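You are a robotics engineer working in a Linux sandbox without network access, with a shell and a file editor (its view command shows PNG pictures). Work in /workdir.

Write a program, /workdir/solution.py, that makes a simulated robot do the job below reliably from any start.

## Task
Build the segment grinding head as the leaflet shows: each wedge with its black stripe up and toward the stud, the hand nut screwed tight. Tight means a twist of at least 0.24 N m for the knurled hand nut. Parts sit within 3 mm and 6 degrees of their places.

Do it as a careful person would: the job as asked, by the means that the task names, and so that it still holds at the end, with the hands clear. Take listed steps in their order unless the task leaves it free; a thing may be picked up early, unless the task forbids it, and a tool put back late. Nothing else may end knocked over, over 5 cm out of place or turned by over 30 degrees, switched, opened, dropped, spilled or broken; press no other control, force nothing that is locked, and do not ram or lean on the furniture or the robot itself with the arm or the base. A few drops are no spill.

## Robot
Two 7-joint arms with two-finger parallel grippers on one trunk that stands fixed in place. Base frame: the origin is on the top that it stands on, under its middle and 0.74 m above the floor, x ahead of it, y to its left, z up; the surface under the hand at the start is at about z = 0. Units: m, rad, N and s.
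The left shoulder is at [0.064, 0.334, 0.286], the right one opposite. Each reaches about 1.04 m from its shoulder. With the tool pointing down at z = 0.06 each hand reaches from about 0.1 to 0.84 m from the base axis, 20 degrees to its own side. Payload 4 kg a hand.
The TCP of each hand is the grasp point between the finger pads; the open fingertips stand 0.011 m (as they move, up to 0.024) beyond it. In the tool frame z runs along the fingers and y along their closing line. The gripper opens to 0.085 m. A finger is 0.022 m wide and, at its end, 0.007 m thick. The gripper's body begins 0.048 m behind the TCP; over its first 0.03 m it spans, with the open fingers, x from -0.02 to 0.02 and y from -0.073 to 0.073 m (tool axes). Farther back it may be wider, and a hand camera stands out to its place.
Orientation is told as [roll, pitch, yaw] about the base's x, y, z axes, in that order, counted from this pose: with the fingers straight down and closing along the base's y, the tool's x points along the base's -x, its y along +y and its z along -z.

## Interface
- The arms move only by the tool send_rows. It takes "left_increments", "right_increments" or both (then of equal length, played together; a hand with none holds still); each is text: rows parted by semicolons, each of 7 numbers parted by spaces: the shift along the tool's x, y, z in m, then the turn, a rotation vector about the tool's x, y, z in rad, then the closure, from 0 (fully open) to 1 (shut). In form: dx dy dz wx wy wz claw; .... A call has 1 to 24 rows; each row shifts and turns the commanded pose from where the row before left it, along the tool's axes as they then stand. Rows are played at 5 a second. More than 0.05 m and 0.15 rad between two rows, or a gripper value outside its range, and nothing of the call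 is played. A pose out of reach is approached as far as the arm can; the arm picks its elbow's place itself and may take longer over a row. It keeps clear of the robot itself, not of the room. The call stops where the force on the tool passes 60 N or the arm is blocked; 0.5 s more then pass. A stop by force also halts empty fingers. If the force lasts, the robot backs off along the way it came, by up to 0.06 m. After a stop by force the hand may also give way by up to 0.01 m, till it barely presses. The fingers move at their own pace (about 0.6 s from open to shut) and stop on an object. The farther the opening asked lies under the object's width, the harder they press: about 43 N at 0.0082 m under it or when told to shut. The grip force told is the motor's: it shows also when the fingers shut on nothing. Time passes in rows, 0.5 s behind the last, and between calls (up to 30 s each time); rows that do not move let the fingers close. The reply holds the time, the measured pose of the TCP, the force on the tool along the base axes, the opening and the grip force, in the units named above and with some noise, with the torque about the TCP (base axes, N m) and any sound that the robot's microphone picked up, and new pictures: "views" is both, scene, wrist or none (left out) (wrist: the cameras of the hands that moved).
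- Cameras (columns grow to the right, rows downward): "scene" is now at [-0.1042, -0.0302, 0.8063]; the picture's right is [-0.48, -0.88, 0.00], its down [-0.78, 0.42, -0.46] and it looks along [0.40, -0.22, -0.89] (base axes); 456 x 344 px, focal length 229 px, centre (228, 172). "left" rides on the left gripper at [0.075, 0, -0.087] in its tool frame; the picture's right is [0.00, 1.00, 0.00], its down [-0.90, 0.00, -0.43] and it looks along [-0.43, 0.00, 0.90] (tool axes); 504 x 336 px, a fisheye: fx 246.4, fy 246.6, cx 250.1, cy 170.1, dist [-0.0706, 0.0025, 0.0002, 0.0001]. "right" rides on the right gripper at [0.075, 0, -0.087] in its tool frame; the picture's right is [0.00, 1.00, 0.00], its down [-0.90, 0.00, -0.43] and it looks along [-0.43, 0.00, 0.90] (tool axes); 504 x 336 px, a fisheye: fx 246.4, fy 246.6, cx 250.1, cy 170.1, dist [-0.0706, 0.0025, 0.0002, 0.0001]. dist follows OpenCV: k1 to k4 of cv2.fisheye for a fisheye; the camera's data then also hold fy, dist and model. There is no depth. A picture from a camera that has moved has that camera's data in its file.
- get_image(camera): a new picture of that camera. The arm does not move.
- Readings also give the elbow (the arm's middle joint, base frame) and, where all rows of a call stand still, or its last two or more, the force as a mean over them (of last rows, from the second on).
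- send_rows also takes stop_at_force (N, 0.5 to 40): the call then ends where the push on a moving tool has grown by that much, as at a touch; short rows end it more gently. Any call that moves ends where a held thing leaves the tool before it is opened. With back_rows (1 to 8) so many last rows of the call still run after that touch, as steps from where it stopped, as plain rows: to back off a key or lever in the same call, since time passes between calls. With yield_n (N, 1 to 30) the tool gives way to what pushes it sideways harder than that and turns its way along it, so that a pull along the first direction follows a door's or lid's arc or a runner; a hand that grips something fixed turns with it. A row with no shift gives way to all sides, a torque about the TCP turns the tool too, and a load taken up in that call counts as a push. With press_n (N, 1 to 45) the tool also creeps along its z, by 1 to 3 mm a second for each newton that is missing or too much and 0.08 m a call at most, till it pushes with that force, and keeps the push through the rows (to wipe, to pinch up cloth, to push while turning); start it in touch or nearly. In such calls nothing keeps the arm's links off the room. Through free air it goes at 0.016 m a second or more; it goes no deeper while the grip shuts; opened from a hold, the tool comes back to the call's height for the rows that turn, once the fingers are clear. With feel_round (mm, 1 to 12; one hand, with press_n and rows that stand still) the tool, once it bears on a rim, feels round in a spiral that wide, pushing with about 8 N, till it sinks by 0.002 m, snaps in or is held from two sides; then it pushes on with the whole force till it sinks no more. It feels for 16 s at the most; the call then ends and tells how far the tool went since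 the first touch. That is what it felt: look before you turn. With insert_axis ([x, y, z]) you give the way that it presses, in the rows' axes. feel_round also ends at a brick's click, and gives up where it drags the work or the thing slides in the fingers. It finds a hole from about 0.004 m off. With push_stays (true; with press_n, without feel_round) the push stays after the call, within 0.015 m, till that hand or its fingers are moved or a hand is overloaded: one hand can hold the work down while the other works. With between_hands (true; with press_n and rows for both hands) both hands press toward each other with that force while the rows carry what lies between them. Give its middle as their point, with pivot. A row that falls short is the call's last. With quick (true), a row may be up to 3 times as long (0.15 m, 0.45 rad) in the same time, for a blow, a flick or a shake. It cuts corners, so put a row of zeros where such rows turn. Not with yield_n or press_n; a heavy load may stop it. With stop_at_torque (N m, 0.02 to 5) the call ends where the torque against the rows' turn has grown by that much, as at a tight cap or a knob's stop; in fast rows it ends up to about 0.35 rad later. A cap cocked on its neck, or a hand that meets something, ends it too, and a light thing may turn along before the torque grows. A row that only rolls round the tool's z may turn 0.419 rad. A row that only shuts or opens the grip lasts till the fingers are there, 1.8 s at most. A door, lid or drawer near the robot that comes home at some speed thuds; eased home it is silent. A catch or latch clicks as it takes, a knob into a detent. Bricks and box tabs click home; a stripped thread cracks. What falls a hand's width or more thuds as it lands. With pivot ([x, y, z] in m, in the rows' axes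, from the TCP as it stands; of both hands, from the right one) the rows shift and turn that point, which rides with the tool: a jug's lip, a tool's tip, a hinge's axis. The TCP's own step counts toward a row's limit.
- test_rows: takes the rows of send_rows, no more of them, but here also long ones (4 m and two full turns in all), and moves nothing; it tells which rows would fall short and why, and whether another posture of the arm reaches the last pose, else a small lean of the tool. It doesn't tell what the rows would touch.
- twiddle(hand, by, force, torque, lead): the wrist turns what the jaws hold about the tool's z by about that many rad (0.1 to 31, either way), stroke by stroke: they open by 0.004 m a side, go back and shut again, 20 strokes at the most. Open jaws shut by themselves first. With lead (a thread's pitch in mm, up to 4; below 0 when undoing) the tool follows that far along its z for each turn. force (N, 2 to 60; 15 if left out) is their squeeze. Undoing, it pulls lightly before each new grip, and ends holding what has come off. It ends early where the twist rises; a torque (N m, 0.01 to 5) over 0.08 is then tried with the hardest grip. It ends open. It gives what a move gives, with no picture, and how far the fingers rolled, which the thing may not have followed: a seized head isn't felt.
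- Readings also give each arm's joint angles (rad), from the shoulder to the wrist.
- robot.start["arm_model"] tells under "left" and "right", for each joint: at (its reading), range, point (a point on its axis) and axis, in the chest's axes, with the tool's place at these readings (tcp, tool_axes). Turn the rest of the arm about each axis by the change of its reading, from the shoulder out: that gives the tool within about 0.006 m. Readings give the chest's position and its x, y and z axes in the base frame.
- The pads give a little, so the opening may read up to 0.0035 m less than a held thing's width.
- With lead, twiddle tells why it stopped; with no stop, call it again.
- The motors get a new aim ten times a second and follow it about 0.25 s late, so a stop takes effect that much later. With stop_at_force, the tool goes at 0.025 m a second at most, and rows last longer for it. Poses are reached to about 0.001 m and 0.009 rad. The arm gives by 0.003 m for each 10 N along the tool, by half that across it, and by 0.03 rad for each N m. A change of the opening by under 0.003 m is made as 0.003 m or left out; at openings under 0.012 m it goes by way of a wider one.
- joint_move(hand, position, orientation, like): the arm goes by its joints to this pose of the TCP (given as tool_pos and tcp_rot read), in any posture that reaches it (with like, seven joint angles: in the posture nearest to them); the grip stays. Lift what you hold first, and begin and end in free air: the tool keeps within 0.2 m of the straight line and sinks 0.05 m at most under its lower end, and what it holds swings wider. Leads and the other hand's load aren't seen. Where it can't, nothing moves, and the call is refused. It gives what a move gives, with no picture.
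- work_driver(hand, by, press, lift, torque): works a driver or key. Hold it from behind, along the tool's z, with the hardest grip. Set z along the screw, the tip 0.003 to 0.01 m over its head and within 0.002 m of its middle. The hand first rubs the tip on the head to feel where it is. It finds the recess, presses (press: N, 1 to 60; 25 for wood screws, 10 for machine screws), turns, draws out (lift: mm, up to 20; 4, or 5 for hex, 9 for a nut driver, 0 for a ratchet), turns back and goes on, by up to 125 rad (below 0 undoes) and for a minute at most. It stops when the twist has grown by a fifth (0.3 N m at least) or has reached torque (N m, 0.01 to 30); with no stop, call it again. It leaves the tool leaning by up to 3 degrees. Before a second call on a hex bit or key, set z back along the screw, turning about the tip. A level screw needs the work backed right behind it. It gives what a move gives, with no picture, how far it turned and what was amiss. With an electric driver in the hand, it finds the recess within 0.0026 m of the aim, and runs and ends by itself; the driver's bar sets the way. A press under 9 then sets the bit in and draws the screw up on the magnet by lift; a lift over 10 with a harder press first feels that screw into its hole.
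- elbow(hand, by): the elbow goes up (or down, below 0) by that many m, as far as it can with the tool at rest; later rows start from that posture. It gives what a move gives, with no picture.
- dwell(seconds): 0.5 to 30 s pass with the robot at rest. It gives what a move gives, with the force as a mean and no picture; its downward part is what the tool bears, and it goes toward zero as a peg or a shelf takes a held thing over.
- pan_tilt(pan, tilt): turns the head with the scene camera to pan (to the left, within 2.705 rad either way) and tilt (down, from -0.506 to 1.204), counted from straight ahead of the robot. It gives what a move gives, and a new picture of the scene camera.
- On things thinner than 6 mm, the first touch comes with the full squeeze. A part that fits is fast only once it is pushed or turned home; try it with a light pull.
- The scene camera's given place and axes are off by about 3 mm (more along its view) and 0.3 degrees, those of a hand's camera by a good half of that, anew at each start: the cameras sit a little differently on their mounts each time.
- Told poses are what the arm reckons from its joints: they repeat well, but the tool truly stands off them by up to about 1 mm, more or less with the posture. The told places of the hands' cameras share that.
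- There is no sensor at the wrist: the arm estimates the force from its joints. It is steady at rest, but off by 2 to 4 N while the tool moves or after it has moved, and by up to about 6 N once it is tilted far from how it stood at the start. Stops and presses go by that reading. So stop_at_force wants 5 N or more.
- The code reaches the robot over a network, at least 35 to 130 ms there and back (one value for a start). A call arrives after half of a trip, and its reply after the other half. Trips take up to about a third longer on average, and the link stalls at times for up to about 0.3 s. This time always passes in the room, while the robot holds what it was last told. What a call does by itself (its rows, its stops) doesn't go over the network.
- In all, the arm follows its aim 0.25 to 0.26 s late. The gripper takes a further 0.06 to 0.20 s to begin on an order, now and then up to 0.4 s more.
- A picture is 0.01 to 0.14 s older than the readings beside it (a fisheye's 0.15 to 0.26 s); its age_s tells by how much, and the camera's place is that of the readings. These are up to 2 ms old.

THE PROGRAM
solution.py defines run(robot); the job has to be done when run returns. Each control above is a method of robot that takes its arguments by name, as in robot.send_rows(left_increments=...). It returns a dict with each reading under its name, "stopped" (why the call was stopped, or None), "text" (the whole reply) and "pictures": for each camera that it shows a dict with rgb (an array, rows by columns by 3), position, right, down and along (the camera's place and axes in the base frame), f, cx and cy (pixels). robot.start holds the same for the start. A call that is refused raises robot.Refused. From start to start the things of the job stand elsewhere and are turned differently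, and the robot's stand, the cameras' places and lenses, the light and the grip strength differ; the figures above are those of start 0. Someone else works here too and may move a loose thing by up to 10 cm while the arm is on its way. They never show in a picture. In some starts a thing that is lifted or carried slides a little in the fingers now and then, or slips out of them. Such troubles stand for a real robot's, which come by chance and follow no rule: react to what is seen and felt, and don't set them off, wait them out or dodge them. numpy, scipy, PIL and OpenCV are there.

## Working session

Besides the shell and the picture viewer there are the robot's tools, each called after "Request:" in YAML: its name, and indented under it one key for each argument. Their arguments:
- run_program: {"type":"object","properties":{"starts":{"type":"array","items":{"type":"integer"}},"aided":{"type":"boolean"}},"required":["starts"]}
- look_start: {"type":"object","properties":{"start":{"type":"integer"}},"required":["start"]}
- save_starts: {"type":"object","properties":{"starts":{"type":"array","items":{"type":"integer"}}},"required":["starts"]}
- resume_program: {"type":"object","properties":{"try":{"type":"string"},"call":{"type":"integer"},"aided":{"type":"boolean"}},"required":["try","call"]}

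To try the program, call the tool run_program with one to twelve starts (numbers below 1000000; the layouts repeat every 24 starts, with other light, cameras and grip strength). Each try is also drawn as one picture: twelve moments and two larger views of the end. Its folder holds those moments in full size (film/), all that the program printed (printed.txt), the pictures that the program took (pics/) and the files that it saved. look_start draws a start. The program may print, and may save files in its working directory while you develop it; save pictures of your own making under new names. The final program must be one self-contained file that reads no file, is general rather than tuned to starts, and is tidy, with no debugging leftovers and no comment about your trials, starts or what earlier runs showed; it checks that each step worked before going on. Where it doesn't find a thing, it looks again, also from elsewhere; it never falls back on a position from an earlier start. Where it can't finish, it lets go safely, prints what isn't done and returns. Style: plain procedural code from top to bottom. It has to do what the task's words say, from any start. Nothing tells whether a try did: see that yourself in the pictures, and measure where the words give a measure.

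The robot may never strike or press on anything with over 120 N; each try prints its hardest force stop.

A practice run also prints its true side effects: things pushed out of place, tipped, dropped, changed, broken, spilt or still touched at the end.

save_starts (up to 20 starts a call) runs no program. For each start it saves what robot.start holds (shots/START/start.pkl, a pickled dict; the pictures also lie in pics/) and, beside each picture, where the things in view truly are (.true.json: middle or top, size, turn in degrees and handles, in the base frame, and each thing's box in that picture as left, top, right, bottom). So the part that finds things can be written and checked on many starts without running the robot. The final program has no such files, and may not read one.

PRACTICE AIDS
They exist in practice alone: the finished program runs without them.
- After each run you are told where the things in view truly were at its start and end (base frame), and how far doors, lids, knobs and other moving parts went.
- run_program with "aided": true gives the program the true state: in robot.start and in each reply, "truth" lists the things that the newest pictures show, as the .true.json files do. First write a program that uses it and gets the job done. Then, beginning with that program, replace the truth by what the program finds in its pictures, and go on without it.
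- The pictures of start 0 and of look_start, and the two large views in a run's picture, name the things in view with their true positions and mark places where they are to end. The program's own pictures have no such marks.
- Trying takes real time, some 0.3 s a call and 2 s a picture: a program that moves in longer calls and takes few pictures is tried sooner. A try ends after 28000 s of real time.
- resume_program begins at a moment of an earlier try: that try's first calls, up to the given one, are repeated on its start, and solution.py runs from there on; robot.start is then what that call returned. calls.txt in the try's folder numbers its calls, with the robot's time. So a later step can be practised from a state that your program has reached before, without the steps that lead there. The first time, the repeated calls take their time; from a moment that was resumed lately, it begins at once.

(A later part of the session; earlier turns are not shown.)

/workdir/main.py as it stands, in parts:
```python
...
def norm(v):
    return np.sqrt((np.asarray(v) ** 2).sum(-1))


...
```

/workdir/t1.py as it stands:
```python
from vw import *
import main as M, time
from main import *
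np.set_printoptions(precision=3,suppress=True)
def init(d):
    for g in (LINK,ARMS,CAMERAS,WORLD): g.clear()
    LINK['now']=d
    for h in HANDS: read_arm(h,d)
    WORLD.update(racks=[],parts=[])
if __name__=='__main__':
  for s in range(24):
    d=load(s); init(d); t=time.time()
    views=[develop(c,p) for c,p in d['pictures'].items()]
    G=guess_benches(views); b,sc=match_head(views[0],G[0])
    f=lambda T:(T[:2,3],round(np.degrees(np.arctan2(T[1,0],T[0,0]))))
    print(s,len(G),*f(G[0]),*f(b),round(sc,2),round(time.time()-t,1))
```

```bash
cd /workdir; sed -n 331,600p src/g_job.py
```

```text
    return None


def let_go(hand):
    """Opens the fingers and draws the hand back. The part is taken to stay where it is."""
    arm = ARMS[hand]
    part, arm["part"] = arm["part"], None
    part.update(pose=tool(hand) @ arm["grip"], examined=False)
    set_opening(hand, max(arm["wide"] + SLACK, width(hand)))
    withdraw(hand)


def sink(hand, depth):
    """Lowers the held part by at most that much, till it bears on something."""
    aim = ARMS[hand]["aim"]
    depths = np.unique(np.minimum(np.r_[0.0015, 0.003, 0.0045, np.arange(0.008, depth + 0.004, 0.004)], depth))
    follow(hand, shifted(aim, -depths[:, None] * UP), stop_at_force=7)


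def height_over(hand, seat):
    return (tool(hand) @ ARMS[hand]["grip"])[2, 3] - seat[2, 3]


def set_down(hand):
    """Stands the held part on a new, free spot of the table, if possible so that it can be taken further from there."""
    arm = ARMS[hand]
    part = arm["part"]
    seats, costs = table_seats(part)
    costs += norm(seats[:, :2, 3] - tool(hand)[:2, 3]) < 0.1
    for _ in range(10):
        seat = seat_for(hand, seats, costs)[0]
        if seat is None or leads_on(part, seat):
            break
        off, turned = difference(seats[:, None], seat @ symmetries_of(part["kind"]))
        there, alike = off[:, 0] < 0.05, turned.min(1) < 0.3
        costs += 0.3 * there + 0.3 * alike + 3 * (there & alike)
    seat = bring(hand, seats, costs)
    if seat is None:
        return
    for height in (0.04, 0.015):
        move(hand, shifted(seat @ inverse(arm["grip"]), height * UP))
    view = snap(hand)
    if arm["part"] is not None and check_grip(hand, view):
        move(hand, shifted(seat @ inverse(arm["grip"]), 0.015 * UP), stop_at_force=8)
    if arm["part"] is not None:
        sink(hand, 0.019)
    if arm["part"] is not None:
        level = abs(height_over(hand, seat)) < 0.003
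        let_go(hand)
        part.update(pose=rested(part["kind"], part["pose"])[0], sure=level)


def head_frame(hand, view):
    """The bench frame as it appears from where the hand now stands."""
    arm, bench = ARMS[hand], WORLD["bench"]
    solids = part_solids() + head_solids()[2:] + solids_of(arm["part"]["kind"], view["tool"] @ arm["grip"])
    T, met = fit_shape([view], HEAD_EDGES, bench, near(bench, [5e-4, 5e-4, 1.5e-4, 0.001, 0.001, 0.002]), [3, 2, 1.5, 1.5], solids)
    return T if met > 0.35 and difference(T, bench)[0] < 0.003 else bench


def feel_in(hand, width_mm, press=10):
    """Feels round for the opening under the held part, and pushes the part in."""
    rest(hand, 2, press_n=press, feel_round=width_mm, insert_axis=(-ARMS[hand]["aim"][2, :3]).tolist())


def insert(hand, seat):
    """Lowers the held part into its seat on the head. Tells whether it got there; the fingers stay shut."""
    arm = ARMS[hand]
    kind, local = arm["part"]["kind"], inverse(WORLD["bench"]) @ seat
    entry = ENTRIES[kind] - lowest(kind, seat)
    hover = entry + (0.024 if kind == "segment" else 0.009)
    enough = {"nut": entry - 0.0005, "sleeve": 0.012, "wedge": 0.0028}.get(kind, 0.0075)
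    shifts = {"wedge": pose([[-0.0012, 0, 0], [-0.0022, 0, 0]]), "disc": pose(R=turn(2, np.array([0.05, -0.05, 0.1, -0.1])))}
    bias = pose([-0.0005 * (kind == "wedge"), 0, 0])
    for attempt in range(3):
        move(hand, shifted(seat @ bias @ inverse(arm["grip"]), hover * UP))
        view = snap(hand)
        if arm["part"] is None:
            return False
        check_grip(hand, view)
        seat = head_frame(hand, view) @ local
        for height in (0.0055, 0.0035, 0.0015):
            if LINK["now"]["stopped"] is None:
                steer(hand, shifted(seat @ bias @ inverse(arm["grip"]), (entry + height) * UP), stop_at_force=7)
        if arm["part"] is not None:
            sink(hand, height_over(hand, seat) + 0.004)
        if arm["part"] is not None and height_over(hand, seat) > entry - 0.008 and (attempt or kind == "nut"):
            feel_in(hand, 3 + attempt // 2 * 2)
        for shift in shifts.get(kind, pose([[0, 0, 0]])):
            height = height_over(hand, seat)
            if arm["part"] is not None and (enough if kind in ("disc", "nut") else 0.0028) < height < entry - 0.004:
                move(hand, shifted(seat @ shift @ inverse(arm["grip"]), (height + 0.002) * UP), step=0.002)
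                sink(hand, height + 0.006)
        if arm["part"] is None or height_over(hand, seat) < enough:
            return arm["part"] is not None
        move(hand, shifted(arm["aim"], (hover - height_over(hand, seat)) * UP), stop_at_force=25)
    return False


def screw(hand, by):
    """Turns the nut along its thread. Gives how far the fingers rolled, and why they stopped."""
    reply = LINK["robot"].twiddle(hand=hand, by=by, force=20, torque=TWIST, lead=1000 * THREAD_PITCH * np.sign(by))
    LINK["now"] = reply
    ARMS[hand].update(aim=tool(hand), opening=width(hand))
    return abs(reply["fingers rolled"]), reply["stopped"]


def tighten(hand, seat):
    """Screws the nut down till it is felt to be tight. If it binds early, it is unscrewed and held again.

    Between the turns the open fingers go down to where they cover the whole knurl.
    """
    arm, turned = ARMS[hand], 0
    for _ in range(7):
        rolled, stopped = screw(hand, 12.5)
        turned += rolled
        ahead = max(THREAD_LENGTH - THREAD_PITCH * turned / (2 * np.pi), 0)
        if stopped is not None and "shut on nothing" not in stopped:
            break
        set_opening(hand, max(width(hand), arm["wide"] + 0.016))
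        steer(hand, shifted(arm["aim"], (seat[2, 3] + ahead + KNURL_GRIP - arm["aim"][2, 3]) * UP), stop_at_force=8)
        arm["grip"] = inverse(tool(hand)) @ shifted(seat, ahead * UP)
    if "torque" in (stopped or "") and ahead < 0.003:
        return True
    for _ in range(4):
        if width(hand) > arm["wide"] + 0.003:
            screw(hand, -min(turned + 4, 31))
    set_opening(hand, 0)
    return False


def is_seated(kind, T, seat):
    """Whether a pose found in pictures is that of a seat. As no part can sink below its seat, more is allowed for that way."""
    off, turned = difference(shifted(T, np.clip(seat[..., 2:3, 3] - T[2, 3], 0, 0.004) * UP), seat)
    return (off < 0.0032) & (turned < (0.15 if kind in ("pin", "sleeve", "nut") else 0.085))


def place_of(kind, T):
    """The number of the head's place in which a part at T sits, or None."""
    seated = is_seated(kind, T, WORLD["bench"] @ places_of(kind)[:, None] @ symmetries_of(kind)).any(1)
    return int(seated.argmax()) if seated.any() else None


def deliver(hand):
    """Puts the held part into a free place of the head and lets it go."""
    arm = ARMS[hand]
    part = arm["part"]
    kind = part["kind"]
    seat = bring(hand, *head_seats(kind))
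    if seat is None or kind == "nut" and not coaxial(inverse(arm["grip"])):
        return
    if insert(hand, seat) and (kind != "nut" or tighten(hand, seat)):
        let_go(hand)
        part.update(pose=seat, place=place_of(kind, seat))
        WORLD["mirages"].clear()
    elif arm["part"] is not None:
        raise_part(hand)


def drop_gently(hand):
    """Lowers the held part where it is, as far as it goes, and lets it go."""
    part = ARMS[hand]["part"]
    sink(hand, lowest(part["kind"], tool(hand) @ ARMS[hand]["grip"]) + 0.003)
    if ARMS[hand]["part"] is not None:
        let_go(hand)
        part["sure"] = False


# ---------------------------------------------------------------- the job

def sits_right(part, views):
    kind, seat, solids = part["kind"], part["pose"], head_solids()[:2] + part_solids([part])
    T, met = fit_thing(kind, views, seat, near(seat, [0.002, 0.002, 0.002, 0.04, 0.04, 0.04]), [4, 3, 2, 1.5], solids)
    if kind == "wedge" and 0 != mark_contrast(kind, views, T, solids) < 0.5:
        return False
    return met > (0.4 if kind == "pin" else 0.22) and is_seated(kind, T, seat)


def inspect(kind):
    """Looks at the head from two sides, and closely at parts of this kind that don't seem to sit right."""
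    views = look_round(WORLD["bench"][:3, 3] + 0.07 * UP, [0.2, 0.24, 0.3], 2)
    for part in [part for part in parts_of(kind) if not sits_right(part, views)]:
        if not sits_right(part, look_round(part["pose"][:3, 3] + 0.01 * UP, [0.17, 0.21, 0.26, 0.32], leave_out=[part])):
            part.update(place=None, sure=False)


def carry_out(plan):
    """Moves a part as planned. One that doesn't get into the head is set down again."""
    hand, part = plan["hand"], plan["part"]
    take_turn(hand)
    if not close_in(hand, part, plan["grasp"], plan["wide"], plan["posture"]):
        return
    if "push" in plan:
        return shove(hand, part, plan["push"], plan["on_top"])
    take(hand, part, plan["grasp"], plan["wide"])
    for way in (deliver, set_down, drop_gently)[not plan["to_head"]:]:
        if ARMS[hand]["part"] is not None:
            way(hand)


def fit_parts(kind):
    """Puts all parts of a kind into their places. Tells whether they are seen to sit there."""
    for _ in range(5 * COUNTS[kind] + 25):
        if not loose(kind) and not missing(kind):
            inspect(kind)
        for name in ORDER:
            search(name, everywhere=name == kind and not loose(kind))
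        for part in loose(kind):
            if not part["sure"]:
                examine(part)
            if part["pose"] is not None and kind != "nut":
                part["place"] = place_of(kind, part["pose"])
        if not loose(kind):
            if all(part["last"] is None for part in missing(kind)):
                return not missing(kind)
            continue
        plan = choose(kind)
        if plan is None:
            return False
        carry_out(plan)
    return False


def wake(robot):
    for store in (LINK, ARMS, CAMERAS, WORLD):
        store.clear()
    LINK.update(robot=robot, now=robot.start, busy=None)
    WORLD.update(parts=[], views=[], mirages=[], floor=0.1)
    for hand in HANDS:
        read_arm(hand, robot.start)
    return [develop(camera, robot.start["pictures"][camera]) for camera in ("scene", *HANDS)]


def run(robot):
    steps = list(ORDER)
    try:
        if find_head(wake(robot)):
            take_stock()
            while steps and fit_parts(steps[0]):
                steps.pop(0)
    except robot.Refused as refusal:
        print("The robot refused a move:", refusal)
    for hand in HANDS:
        ARMS[hand]["aim"] = tool(hand)
        if ARMS[hand]["part"] is not None:
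            drop_gently(hand)
    if LINK["busy"] is not None:
        park(LINK["busy"])
    print("Not done: fitting of " + ", ".join(steps) + "." if steps else "The grinding head is built and the nut is tight.")
```

```bash
cd /workdir; cat tr.py | head -120; grep -a -i "twiddle\|tighten\|VERDICT\|inspect" runs/031_start105/log.txt | cut -c1-260
```

```text
"logs what the program does, by wrapping its functions"
from dev import *
import dev
def wrap_fn(name,before=None,after=None):
    f=getattr(M,name)
    def g(*a,**k):
        b=before(*a,**k) if before else None
        r=f(*a,**k)
        if after: after(r,b,*a,**k)
        return r
    setattr(M,name,g)
def loc(T): return (inverse(WORLD['bench'])@T)
def where(T):
    L=loc(T); return '%s up %s'%((L[:3,3]*1000).round(1),L[:3,2].round(2))
NAMES=dict(pin='drive pin',sleeve='nylon sleeve',wedge='brass wedge',disc='clamp disc',segment='grinding segment',nut='hand nut')
def truth_near(kind,T):
    c=[(norm(np.array(c)-T[:3,3]),c,y,t) for c,y,t in true_of(NAMES[kind])]
    if not c: return ''
    d,c,y,t=min(c,key=lambda x:x[0]); return 'TRUE off %s tilt %s (mine %.0f)'%(((np.array(c)-T[:3,3])*1000).round(1),t,np.degrees(np.arccos(min(1,abs(T[2,2])))))
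FITS=[]
wrap_fn('fit_thing',None,lambda r,b,*a,**k:FITS.append(r[1]) or FITS.__delitem__(slice(0,-20)))
def a_choose(r,b,kind):
    if r is None: say('NO PLAN',kind,[where(p['pose']) for p in loose(kind)],len(missing(kind))); return
    T=r['part']['pose']@r['grasp']
    say('plan',r['part']['kind'],r['hand'],'PUSH' if 'push' in r else 'head' if r['to_head'] else 'TABLE','cost %.1f'%r['cost'],where(r['part']['pose']),'w %.0f tilt %.0f'%(r['wide']*1000,np.degrees(np.arccos(min(1,-T[2,2])))))
wrap_fn('choose',None,a_choose)
def a_confirm(r,b,part,view):
    keep(view,'pick',kind=part['kind'],T=part['pose'])
    say('  confirm' if r else '  NOT CONFIRMED','%.2f'%FITS[-1],((part['pose']-b)[:3,3]*1000).round(1),truth_near(part['kind'],part['pose']))
wrap_fn('confirm',lambda part,view:part['pose'].copy(),a_confirm)
SHUT=[0]
wrap_fn('set_opening',None,lambda r,b,h,o:o or SHUT.__setitem__(0,width(h)))
wrap_fn('take',None,lambda r,b,h,*a:ARMS[h]['part'] or say('  TAKE FAILED',SHUT[0],width(h)))
wrap_fn('close_in',None,lambda r,b,h,*a:r or say('  CLOSE IN FAILED'))
wrap_fn('shove',lambda h,p,push,t:tool(h),lambda r,b,h,p,push,t:say('  SHOVED',t,(push*1000).round(),where(p['pose'])))
def a_grip(r,b,h,view):
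    arm=ARMS[h]; T=view['tool']@arm['grip']; kind=arm['part']['kind']; keep(view,'slid' if r else 'held',kind=kind,T=T,T0=view['tool']@b,wide=arm['wide'],true=true_of(NAMES[kind]))
    d=arm['grip']@inverse(b)
    far=min([norm(np.array(c)-T[:3,3]) for c,y,t in true_of(NAMES[kind])] or [0])
    if r or far>.002 or REC.get('all'): say('  SLID' if r else '  grip',((arm['grip']-b)[:3,3]*1000).round(1),mm(d)[4],truth_near(kind,T))
wrap_fn('check_grip',lambda h,v:ARMS[h]['grip'].copy(),a_grip)
SEAT=[None]
def a_frame(r,b,h,view): SEAT[0]=r@SEAT[1]; REC.get('all') and say('  frame',mm(inverse(WORLD['bench'])@r)[:3])
wrap_fn('head_frame',None,a_frame)
def b_insert(h,seat): SEAT[:]=[seat,loc(seat)]
def a_insert(r,b,h,seat): r or say('  INSERT FAILED'); SEAT[0]=None
wrap_fn('insert',b_insert,a_insert)
def off_seat(h): return mm(inverse(SEAT[0])@tool(h)@ARMS[h]['grip'])[:3] if SEAT[0] is not None else ''
wrap_fn('sink',lambda h,d:off_seat(h),lambda r,b,h,d:say('  sink',b,'->',off_seat(h)))
wrap_fn('feel_in',None,lambda r,b,h,*a:say('  FELT',off_seat(h),LINK['now']['stopped'][:70] if LINK['now']['stopped'] else None))
wrap_fn('forget',lambda part,point:sys._getframe(2).f_code.co_name,lambda r,b,part,point:say('  FORGET',part['kind'],'by',b,(loc(pose(point))[:3,3]*1000).round()))
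def a_identify(r,b,kind,clues,seed,*a):
    if WORLD['floor']==0:
        say('  identify',kind,len(clues),'%.2f'%r[1],*((where(r[0]),truth_near(kind,r[0])) if r[0] is not None else ()))
        if r[0] is not None:
            for v,_ in clues[:3]: keep(v,'identify',kind=kind,T=r[0])
wrap_fn('identify',None,a_identify)
wrap_fn('survey',lambda *a:say('survey'))
wrap_fn('take_stock',None,lambda r,b:say('stock',{k:(len(missing(k)),sum(not p['sure'] for p in parts_of(k))) for k in COUNTS if missing(k) or not all(p['sure'] for p in parts_of(k))},WORLD['hands']))
wrap_fn('set_down',lambda h:say('  set down'))
wrap_fn('drop_gently',lambda h:say('  DROP GENTLY'))
wrap_fn('travel',None,lambda r,b,h,*a:r or say('  travel failed',h))
wrap_fn('park',None,lambda r,b,h:r or say('  PARK FAILED',h))
def b_fit(kind):
    if REC.get('ck'): checkpoint('%s_%s'%(REC['ck'],kind))
wrap_fn('fit_parts',b_fit)
def go_on(first):
    for kind in ORDER[ORDER.index(first):]:
        if not M.fit_parts(kind): print('Not done',kind); break
    M.park(LINK['busy'])
wrap_fn('screw',None,lambda r,b,h,by:say('  screw',round(by,1),r[0],r[1],'z %.1f w %.1f'%(tool(h)[2,3]*1000,width(h)*1000)))
wrap_fn('tighten',None,lambda r,b,*a:say('  tighten',r))
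def a_sits(r,b,part,views):
    if not r or REC.get('all'): say('  sits' if r else '  DOES NOT SIT',part['kind'],part['place'],'%.2f'%FITS[-1],truth_near(part['kind'],part['pose']))
    if not r:
        for v in views[:3]: keep(v,'sits',kind=part['kind'],T=part['pose'])
wrap_fn('sits_right',None,a_sits)
wrap_fn('find_pins',None,lambda r,b,views,low,high:REC.setdefault('pins',[]).append(dict(idx=[v['index'] for v in views],low=low,high=high,parts=[dict(p) for p in WORLD['parts']],bench=WORLD['bench'],leaflet=WORLD['leaflet'],clock=LINK['now']['clock'],true=[t for T in REC['truth'][-len(views):] for t in T or [] if 'pin' in t['name']])))
wrap_fn('find_pins',None,lambda r,b,*a:WORLD['floor']==0 and say('  pins',[('%.2f'%s,where(T),truth_near('pin',T)) for T,s in r[:2]]))
wrap_fn('deliver',lambda h:ARMS[h]['part'],lambda r,b,h:b['place'] is None and say('  DELIVER FAILED','held' if ARMS[h]['part'] else 'lost'))
import copy
def b_travel(h,T,q): return copy.deepcopy(dict(h=h,T=T,q=q,calls=LINK['robot'].calls,now=slim(LINK['now']),busy=LINK['busy'],arms=ARMS,world={k:v for k,v in WORLD.items() if k!='views'}))
wrap_fn('travel',b_travel,lambda r,b,*a:REC.setdefault('travels',[]).append({**b,'ok':r}))

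def resume_from(robot,run,call):
    "state of a recorded run at the first travel from that call on"
    import glob
    R=pickle.load(open(glob.glob(f'/workdir/runs/{run}*/rec.pkl')[0],'rb')); f=R['travels'][-1] if call<0 else [t for t in R['travels'] if t['calls']==call][0]
    ARMS.update(f['arms']); WORLD.update(f['world']); WORLD.setdefault('leaflet',np.array([.182,0,0])); LINK.update(now=f['now'],busy=f['busy'],robot=robot); REC['start']=R['start']
    for c,raw,now in R['views'][:12]: _v=dev._dev(c,raw)
    for c,m in R['mounts'].items(): CAMERAS[c]['mount']=m
    for p in WORLD['parts']: p['tried']=[]; p.setdefault('cleared',0)
[ 787.0 #518]   stop: twiddle the twist at the wrist rose to the torque asked for 
[ 801.2 #518]   tighten True
```

```bash
cd /workdir; cat dev.py; cat off.py | head -60; ls runs/031_start105/pics | head -5; ls runs/031_start105/pics | wc -l; tail -22 runs/031_start105/calls.txt | cut -c1-200
```

```text
"development wrapper: records pictures, readings and truth"
import sys,time,pickle,json,traceback; sys.path.insert(0,'/workdir')
import main as M
from main import *
np.set_printoptions(precision=4,suppress=True,linewidth=200)
REC={'views':[],'truth':[],'log':[]}
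_dev=M.develop
def slim(r): return {k:v for k,v in r.items() if k not in('pictures','text','truth')}
def develop_rec(camera,raw):
    v=_dev(camera,raw); v['index']=len(REC['views']); REC['views'].append((camera,raw,slim(LINK['now']))); return v
M.develop=develop_rec
class Spy:
    def __init__(s,r): s.r=r; s.start=r.start; s.Refused=r.Refused; s.calls=0; REC['start']=slim(r.start); REC['truth'].append(r.start.get('truth'))
    def __getattr__(s,n):
        f=getattr(s.r,n)
        def g(**k):
            s.calls+=1
            if n=='send_rows' and REC.get('drop'):
                out=fumble(s,k)
                if out: REC['log'].append(1); return out
            try: out=f(**k)
            except s.r.Refused as e: say('REFUSED',n,str(e)[:200]); raise
            if n!='test_rows' and 'sound' in out.get('text','').lower(): say('  SOUND',[l for l in out['text'].splitlines() if 'sound' in l.lower()][0][:120])
            if n=='twiddle': REC.setdefault('twiddles',[]).append(out['text'])
            if n=='get_image': REC['truth'].append(out.get('truth'))
            if n=='test_rows' and not out['text'].startswith('every row'): say('  test:',out['text'][:110])
            if n!='test_rows' and REC.get('loud') and (out.get('stopped') and 'as much as was asked' not in out['stopped'] or 'as far as the arm' in out['text']): say('  stop:',n,str(out.get('stopped'))[:150],'SHORT' if 'as far as' in out['text'] else '')
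            if n=='joint_move' and REC.get('loud'): say('  jm',k['hand'])
            return out
        return g
def say(*a):
    with open('log.txt','a') as f: print('[%6.1f #%d]'%(LINK['now'].get('clock',0),getattr(LINK.get('robot'),'calls',0)),*a,file=f)
def verdict():
    T={(t['name'],tuple(t['centre'])):t for ts in REC['truth'][-2:] for t in ts or []}.values(); out={}
    for t in T:
        for k in ORDER:
            if k in t['name']:
                P=WORLD['bench']@places_of(k); d=norm(P[:,:3,3]-t['centre']); i=d.argmin()
                dy=abs(np.degrees(wrap(np.radians(t['yaw']-yaw(P[i]))))) if k=='wedge' else 0
                out.setdefault(k,[]).append((d[i]*1000,max(min(t['tilt'],180-t['tilt']) if k!='wedge' else t['tilt'],dy)))
    print('VERDICT',{k:(len(v),round(float(max(a for a,b in v)),1),round(max(b for a,b in v))) for k,v in out.items()})
def yaw(T): return np.degrees(np.arctan2(T[1,0],T[0,0]))
def mm(T): return np.r_[T[:3,3]*1000,np.degrees(Rotation.from_matrix(T[:3,:3]).as_rotvec())].round(2)
def dump():
    REC.update(bench=WORLD.get('bench'),hands=WORLD.get('hands'),mounts={c:v['mount'] for c,v in CAMERAS.items()})
    pickle.dump(REC,open('rec.pkl','wb'))
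def guarded(f):
    def run(robot):
        t=time.process_time()
        try: f(Spy(robot))
        except Exception: traceback.print_exc(file=sys.stdout)
        dump(); REC['truth'][-1] and 'bench' in WORLD and verdict(); say('cpu',round(time.process_time()-t,1),'pictures',len(REC['views']))
    return run
def checkpoint(name):
    n=LINK['robot'].calls
    pickle.dump((n,ARMS,CAMERAS,WORLD,{k:(slim(v) if k=='now' else v) for k,v in LINK.items() if k!='robot'},REC['start']),open(f'/workdir/ck/{name}.pkl','wb')); say('checkpoint',name,'call',n)
def restore(robot,name):
    n,a,c,w,l,REC['start']=pickle.load(open(f'/workdir/ck/{name}.pkl','rb'))
    for s,v in ((ARMS,a),(CAMERAS,c),(WORLD,w),(LINK,l)): s.clear(); s.update(v)
    LINK['robot']=robot; robot.calls=n; REC['cameras']=c
def keep(v,tag,**k):
    REC.setdefault('kept',[]).append(dict(view={a:b for a,b in v.items() if a not in('colours','backdrop')},tag=tag,now=slim(LINK['now']),parts=[dict(p) for p in WORLD['parts']],bench=WORLD['bench'],**k))
def force(h): return np.array(LINK['now'][h+'_ft_force'])
def true_of(name):
    return [(t['centre'],t['yaw'],t['tilt']) for t in REC['truth'][-1] or [] if name in t['name']]

def fumble(s,k):
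    "practice only: lets a carried part fall"
    key=[x for x in k if x.endswith('_increments')][0]; h=key[:-11]; part=ARMS[h]['part']; rows=k[key].split('; ')
    if part is None or len(k)>1 or len(rows)<3 or ARMS[h]['aim'][2,3]<.13: return
    rng=REC.setdefault('rng',np.random.default_rng(int(abs(sum(REC['start']['left_tool_pos']))*1e4)+REC.get('seed',0)))
    left=REC['drop'].get(part['kind'],0); on_head=norm(bench_point(tool(h)[:3,3]))<.1
    if left<=0 or on_head or rng.random()>(.7 if COUNTS[part['kind']]<3 else .3): return
    if 'raise_part' in [f.name for f in traceback.extract_stack()] and rng.random()>.15: return
    REC['drop'][part['kind']]-=1; n=max(3 if tool(h)[2,3]<.1 else 1,rng.integers(1,max(2,min(len(rows)*3//4,14))))
    wide=1-min(OPEN,width(h)+.012)/OPEN
    s.r.send_rows(**{key:'; '.join(rows[:n])}); s.r.send_rows(**{key:'0 0 0 0 0 0 %f'%wide}); out=s.r.send_rows(**{key:'0 0 0 0 0 0 1'}); s.calls+=2
    out['stopped']='the held thing left the tool (FUMBLE)'; return out
"offline replay of recorded pictures"
import glob
from t1 import *
def rec(run):
    f=glob.glob(f'/workdir/runs/{run}/rec.pkl')+glob.glob(f'/workdir/runs/{run}*/rec.pkl')
    R=pickle.load(open(f[0],'rb')); init(R['start']); V=[]
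    for cam,raw,now in R['views']:
        LINK['now']=now; v=develop(cam,raw); v['raw']=raw['rgb']; v['now']=now; V.append(v)
    for c,m in R['mounts'].items(): CAMERAS[c]['mount']=m
    WORLD.update(bench=R['bench'],hands=R['hands'],floor=0,views=V[3:]); find_leaflet(V[:17])
    return R,V
def truth(R,upto=None):
    T={}
    for t in R['truth'][:upto]:
        for th in (t or []): T[(th['name'],tuple(th['centre']))]=th
    return list(T.values())
def sheet(ims,name='a',cols=4,k=1):
    ims=list(ims)
    while len(ims)%cols: ims.append(ims[0]*0)
    save(name,np.vstack([np.hstack(ims[i:i+cols]) for i in range(0,len(ims),cols)]),k)
def yaw(T): return np.degrees(np.arctan2(T[1,0],T[0,0]))
def mm(T): return np.r_[T[:3,3]*1000,np.degrees(Rotation.from_matrix(T[:3,:3]).as_rotvec())].round(2)
def recal(R,V):
    "calibrate again with the present constants"
    for h in R['hands']:
        vs=[v for v in V[3:] if v['camera']==h and norm(project(v,R['bench'][:3,3]+.055*UP)-[250,115])<15][:4]
        bench=WORLD['bench']; spread=np.array([0.02,0.02,1e-5,1e-5,1e-5,0.1,6e-4,6e-4,8e-4,5e-4,5e-4,5e-4])
        x,met=refine(vs,[shown_edges(v,HEAD_EDGES,bench,[]) for v in vs],lambda x,v:(nudged(bench,x),nudged(v['told'],x[6:])),12,lambda x:x/spread,[5,4,3,3,2,2,1.5])
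        WORLD['bench'],CAMERAS[h]['mount']=nudged(bench,x),nudged(np.eye(4),x[6:])
def draw(v,solids=(),k=1):
    im=cv2.resize(v['raw'],None,fx=k,fy=k,interpolation=cv2.INTER_CUBIC)
    for T,half,r in solids:
        E=shape([drum(r,-half[2],half[2]) if r else block(2*half)],spacing=0.006) if half.max()<0.45 else None
        if E is None: continue
        for p in project(v,carry(T,E[:,:3])): cv2.circle(im,tuple(((p+.5)*k-.5).round().astype(int).tolist()),0,(0,255,0),-1)
    return im
def crop(v,c,fits=(),r=0.04,size=220,solids=()):
    p=project(v,np.array(c,float)); k=size/(2*r/norm(camera_pose(v)[:3,3]-c)*246)
    A=np.array([[k,0,size/2-k*p[0]],[0,k,size/2-k*p[1]]]); im=cv2.warpAffine(np.clip(v['rgb']*1.3,0,255).astype(np.uint8),A,(size,size),flags=cv2.INTER_CUBIC)
    for E,T,own in fits:
        sh=shown_edges(v,E,T,list(own)+list(solids))
        if len(sh):
            for q in project(v,carry(T,sh[:,:3])): cv2.circle(im,tuple((A@[*q,1]).round().clip(-999,999).astype(int).tolist()),1,(0,255,0),-1)
    return im
def pf(kind,T): return (KINDS[kind]["edges"],T,solids_of(kind,T) if kind=="disc" else [])
def nearest(V,c,n): 
    vs=sorted([v for v in V if unhidden(v,np.array(c,float)[None],[])[0]],key=lambda v:norm(v['told'][:3,3]-c))[:n]
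    return (vs*n)[:n]
def world(run):
    R,V=rec(run); recal(R,V); f=f'/workdir/view/stock_{run}.pkl'
    import os
    if os.path.exists(f): WORLD['parts']=pickle.load(open(f,'rb'))
    else: take_stock(V[3:]); pickle.dump(WORLD['parts'],open(f,'wb'))
    for h in HANDS: ARMS[h]['aim']=tool(h)
    return R,V
def parked(h):
    "pretend that the hand is parked"
    side=np.sign(ARMS[h]['shoulder'][1]); T=from_polar(h,np.array([side*(1.7 if abs(yaw(WORLD['bench']))<20 or h=='left' else 2.8),.33,.36,0,0,0])); q=backward(h,T,0.)
    LINK['now']=dict(LINK['now']); LINK['now'][h+'_joint angles']=q.tolist()
000_left.json
000_left.png
000_right.json
000_right.png
000_scene.json
170
513 723.6 s send_rows
514 724.4 s send_rows
515 785.5 s twiddle
516 786.2 s send_rows
517 787.0 s send_rows
518 801.2 s twiddle
519 801.9 s send_rows
520 802.9 s send_rows
521 803.0 s test_rows
522 804.1 s send_rows
523 806.3 s joint_move
524 808.4 s joint_move
525 809.3 s send_rows
526 809.3 s get_image
527 809.5 s test_rows
528 814.8 s send_rows
529 816.4 s send_rows
530 818.8 s joint_move
531 819.5 s send_rows
532 819.6 s get_image
533 819.7 s test_rows
534 824.0 s send_rows
```

```bash
cd /workdir; cat runs/031_start105/pics/$(ls runs/031_start105/pics | grep json | tail -1); cat > verify.py <<'E'
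"contact sheet: the head before the disc goes on, and at the end, from the run's own pictures"
import sys,glob,json,cv2,numpy as np
def load(f):
    j=json.load(open(f)); j=j.get('camera',j) if isinstance(j.get('camera'),dict) else j
    return j,cv2.imread(f[:-5]+'.png')
def proj(j,P):
    R=np.array([j['right'],j['down'],j['along']]); l=(P-np.array(j['position']))@R.T
    r=np.hypot(l[...,0],l[...,1])+1e-12; a=np.arctan2(r,l[...,2]); o=a*np.polyval([*j['dist'][::-1],1],a*a)
    return np.stack([j['cx']+j['f']*l[...,0]*o/r-.6,j['cy']+j['fy']*l[...,1]*o/r-.6],-1)
def top(j,im,c,z,half=.1,n=300):
    x=np.linspace(half,-half,n); P=np.stack([*np.meshgrid(x+c[0],x+c[1],indexing='ij'),np.full((n,n),z)],-1)
    return cv2.remap(im,proj(j,P).astype(np.float32),None,cv2.INTER_CUBIC)
def sight(j): 
    a=np.arctan2(.43,.9)-.22; return np.cos(a)*np.array(j['along'])-np.sin(a)*np.array(j['down'])
tiles=[]
for d in sorted(sum([glob.glob(f'/workdir/runs/{a}*/') for a in sys.argv[1:]],[])):
    pics=[load(f) for f in sorted(glob.glob(d+'pics/*.json')) if 'scene' not in f and 'true' not in f]
    j=pics[-1][0]; s=sight(j); p=np.array(j['position']); c=p+s*(.07-p[2])/s[2]
    def aimed(j):
        s=sight(j); return np.linalg.norm(np.cross(c-np.array(j['position']),s))<.012
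    before=[]
    for j,im in pics:
        if aimed(j):
            t=top(j,im,c,.075,.04,40).astype(float)
            if ((t[...,0]>1.35*t[...,2]).mean()<.15): before.append((j,im))
    row=[top(*b,c,.07,.085,200) for b in before[-2:]]+[top(*pics[-1],c,.09,.125,200)]
    row=np.hstack(row); row=np.clip(row*(110/row.mean()),0,255).astype(np.uint8)
    cv2.putText(row,d.split('start')[-1][:-1],(3,14),0,.5,(0,255,255),1); tiles.append(row)
while len(tiles)%2: tiles.append(tiles[0]*0)
cv2.imwrite('/workdir/view/a.png',np.vstack([np.hstack(tiles[i:i+2]) for i in range(0,len(tiles),2)]))
E
python verify.py 031
```

```text
{"position": [0.4432, -0.2655, 0.22], "right": [0.8276, 0.0193, -0.5611], "down": [0.4654, -0.5824, 0.6665], "along": [-0.3139, -0.8127, -0.4909], "f": 246.4, "cx": 250.1, "cy": 170.1, "fy": 246.6, "dist": [-0.0706, 0.0025, 0.0002, 0.0001], "model": "fisheye", "age_s": 0.234}Traceback (most recent call last):
  File "/workdir/verify.py", line 30, in <module>
    cv2.imwrite('/workdir/view/a.png',np.vstack([np.hstack(tiles[i:i+2]) for i in range(0,len(tiles),2)]))
                                      ~~~~~~~~~^^^^^^^^^^^^^^^^^^^^^^^^^^^^^^^^^^^^^^^^^^^^^^^^^^^^^^^^^^
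    return _nx.concatenate(arrs, 0, dtype=dtype, casting=casting)
           ~~~~~~~~~~~~~~~^^^^^^^^^^^^^^^^^^^^^^^^^^^^^^^^^^^^^^^
ValueError: all the input array dimensions except for the concatenation axis must match exactly, but along dimension 1, the array at index 0 has size 1200 and the array at index 5 has size 1000
```

```bash
cd /workdir; python - <<'E'
s=open('verify.py').read()
s=s.replace("return np.cos(a)*np.array(j['along'])-np.sin(a)*np.array(j['down'])","return np.cos(a)*np.array(j['along'])-np.sin(a)*np.array(j['down'])")
s=s.replace("<.012","<.03").replace("before[-2:]]","(before*2)[-2:]]")
open('verify.py','w').write(s)
E
python verify.py 031
```

```text
(no output)
```

View /workdir/view/a.png

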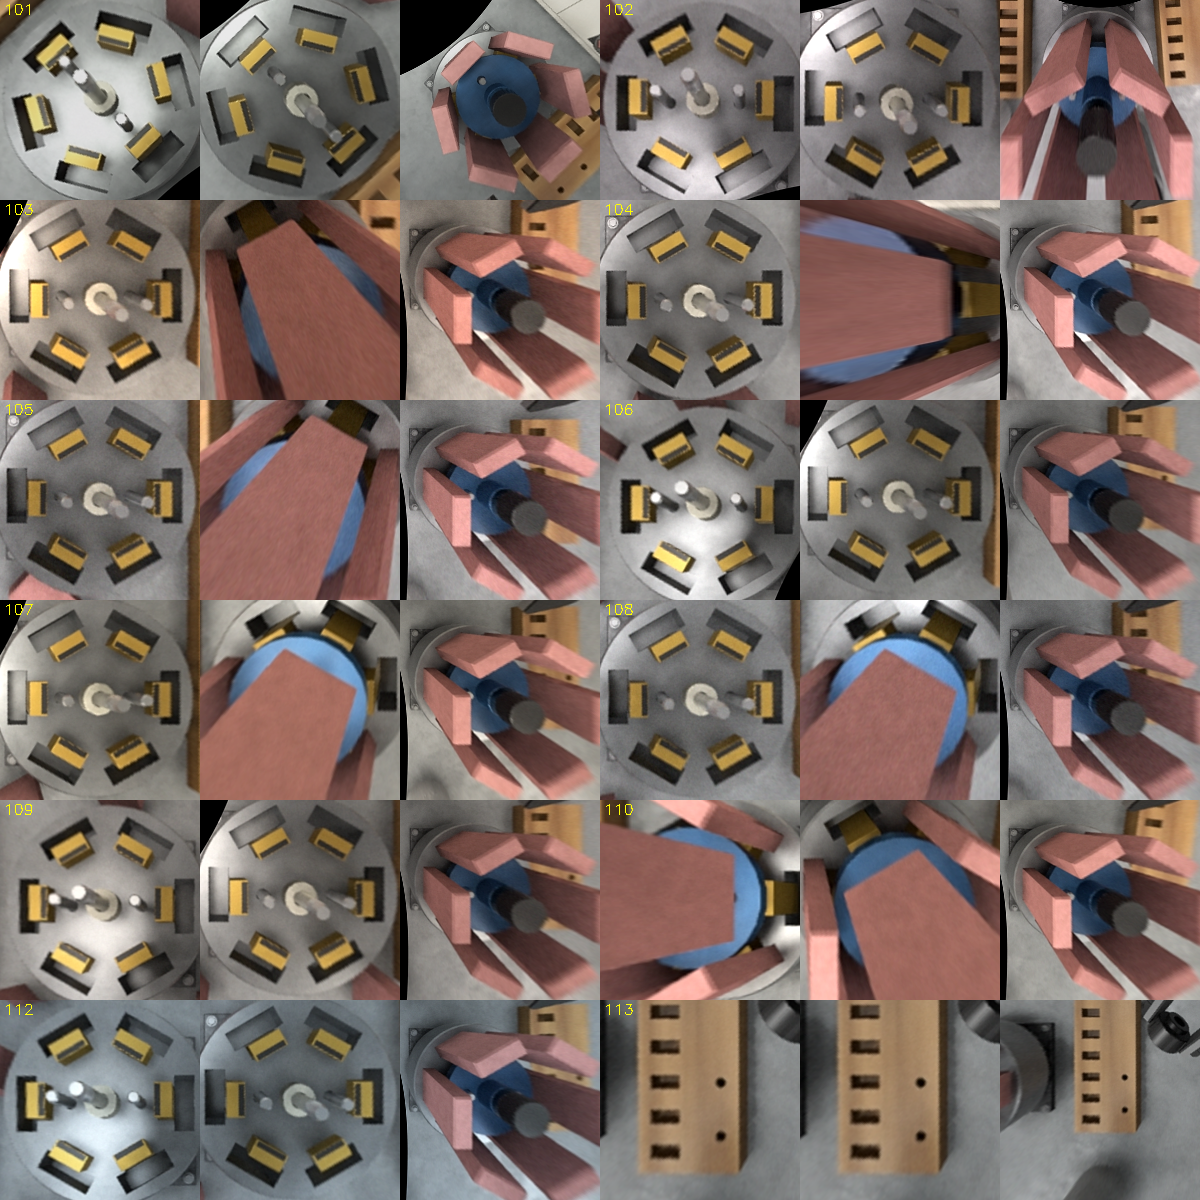

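```bash
cd /workdir; python - <<'E'
s=open('verify.py').read()
s=s.replace("sorted(glob.glob(d+'pics/*.json'))","sorted(glob.glob(d+'pics/*.json'),key=lambda f:int(f.split('/')[-1].split('_')[0]))")
s=s.replace("((t[...,0]>1.35*t[...,2]).mean()<.15)","((t[...,0]>1.35*t[...,2]).mean()<.15) and ((t[...,2]>1.25*t[...,1])).mean()<.05")
open('verify.py','w').write(s)
E
python verify.py 031_start110 031_start113 031_start103 031_start104
```

```text
(no output)
```

View /workdir/view/a.png

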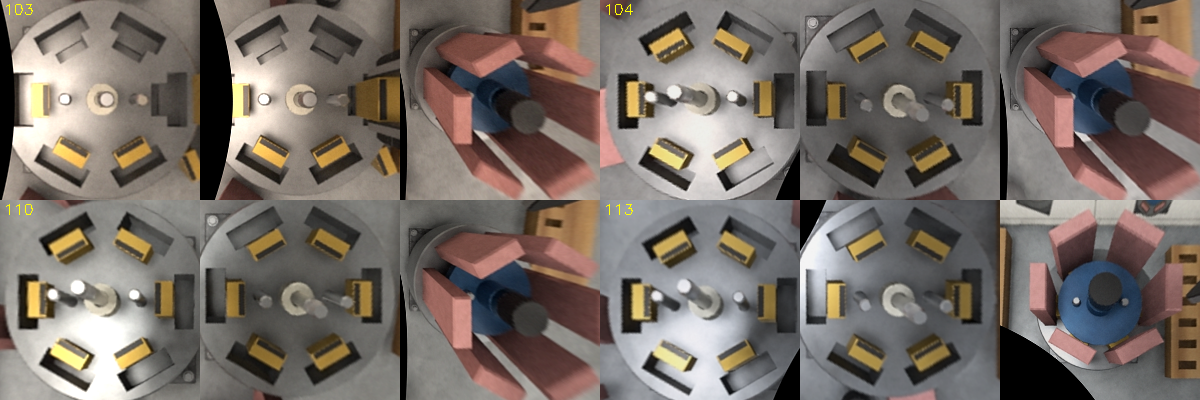

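```bash
cd /workdir; cat > unused.py <<'E'
import ast,re,collections
src=open('main.py').read(); t=ast.parse(src)
names=collections.Counter(n.id for n in ast.walk(t) if isinstance(n,ast.Name) and isinstance(n.ctx,ast.Load))
for n in t.body:
    if isinstance(n,ast.FunctionDef):
        if not names[n.name]: print('unused function',n.name)
        loads={m.id for m in ast.walk(n) if isinstance(m,ast.Name) and isinstance(m.ctx,ast.Load)}
        stores={m.id for m in ast.walk(n) if isinstance(m,ast.Name) and isinstance(m.ctx,ast.Store)}|{a.arg for m in ast.walk(n) if isinstance(m,ast.arguments) for a in m.args}
        u=stores-loads-{'_'}
        if u: print('unused locals',n.name,u)
        # defaults never overridden
        ds=n.args.args[len(n.args.args)-len(n.args.defaults):]
        calls=[c for c in ast.walk(t) if isinstance(c,ast.Call) and isinstance(c.func,ast.Name) and c.func.id==n.name]
        for a in ds:
            i=n.args.args.index(a); given=[len(c.args)>i or any(k.arg==a.arg for k in c.keywords) or any(isinstance(x,ast.Starred) for x in c.args) for c in calls]
            if not any(given): print('default never overridden',n.name,a.arg)
            if all(given) and calls: print('default never used',n.name,a.arg)
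    elif isinstance(n,ast.Assign):
        for m in ast.walk(n):
            if isinstance(m,ast.Name) and isinstance(m.ctx,ast.Store) and not names[m.id]: print('unused const',m.id)
    elif isinstance(n,(ast.Import,ast.ImportFrom)):
        for a in n.names:
            if not names[a.asname or a.name]: print('unused import',a.name)
print('long',sum(len(l)>140 for l in src.splitlines()),max(map(len,src.splitlines())))
keys=collections.Counter(re.findall(r'"(\w[\w ]*)"',src))
print([k for k,v in keys.items() if v==1])
E
python unused.py
```

```text
default never overridden within_limits margin
default never used line step
default never used go_to_best gap
default never overridden unhidden slack
default never overridden look_at gap
default never used look_at limit
default never overridden drum chamfer
default never used shape marks
default never used shape spacing
default never overridden edge_offsets least
default never used fit_shape solids
default never overridden near axes
default never overridden clues_for leave_out
default never overridden feel_in press
unused function run
long 3 148
['ij', 'arm_model', 'point', 'tcp', 'axis', 'at', 'chest position', 'range', '_tcp_rot', '_tool_pos', '_joint angles', '_gripper_width', '_increments', 'every row is in reach', 'left the tool', 'down', 'along', 'position', 'stop_at_force', 'fingers rolled', 'shut on nothing', 'torque']
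```

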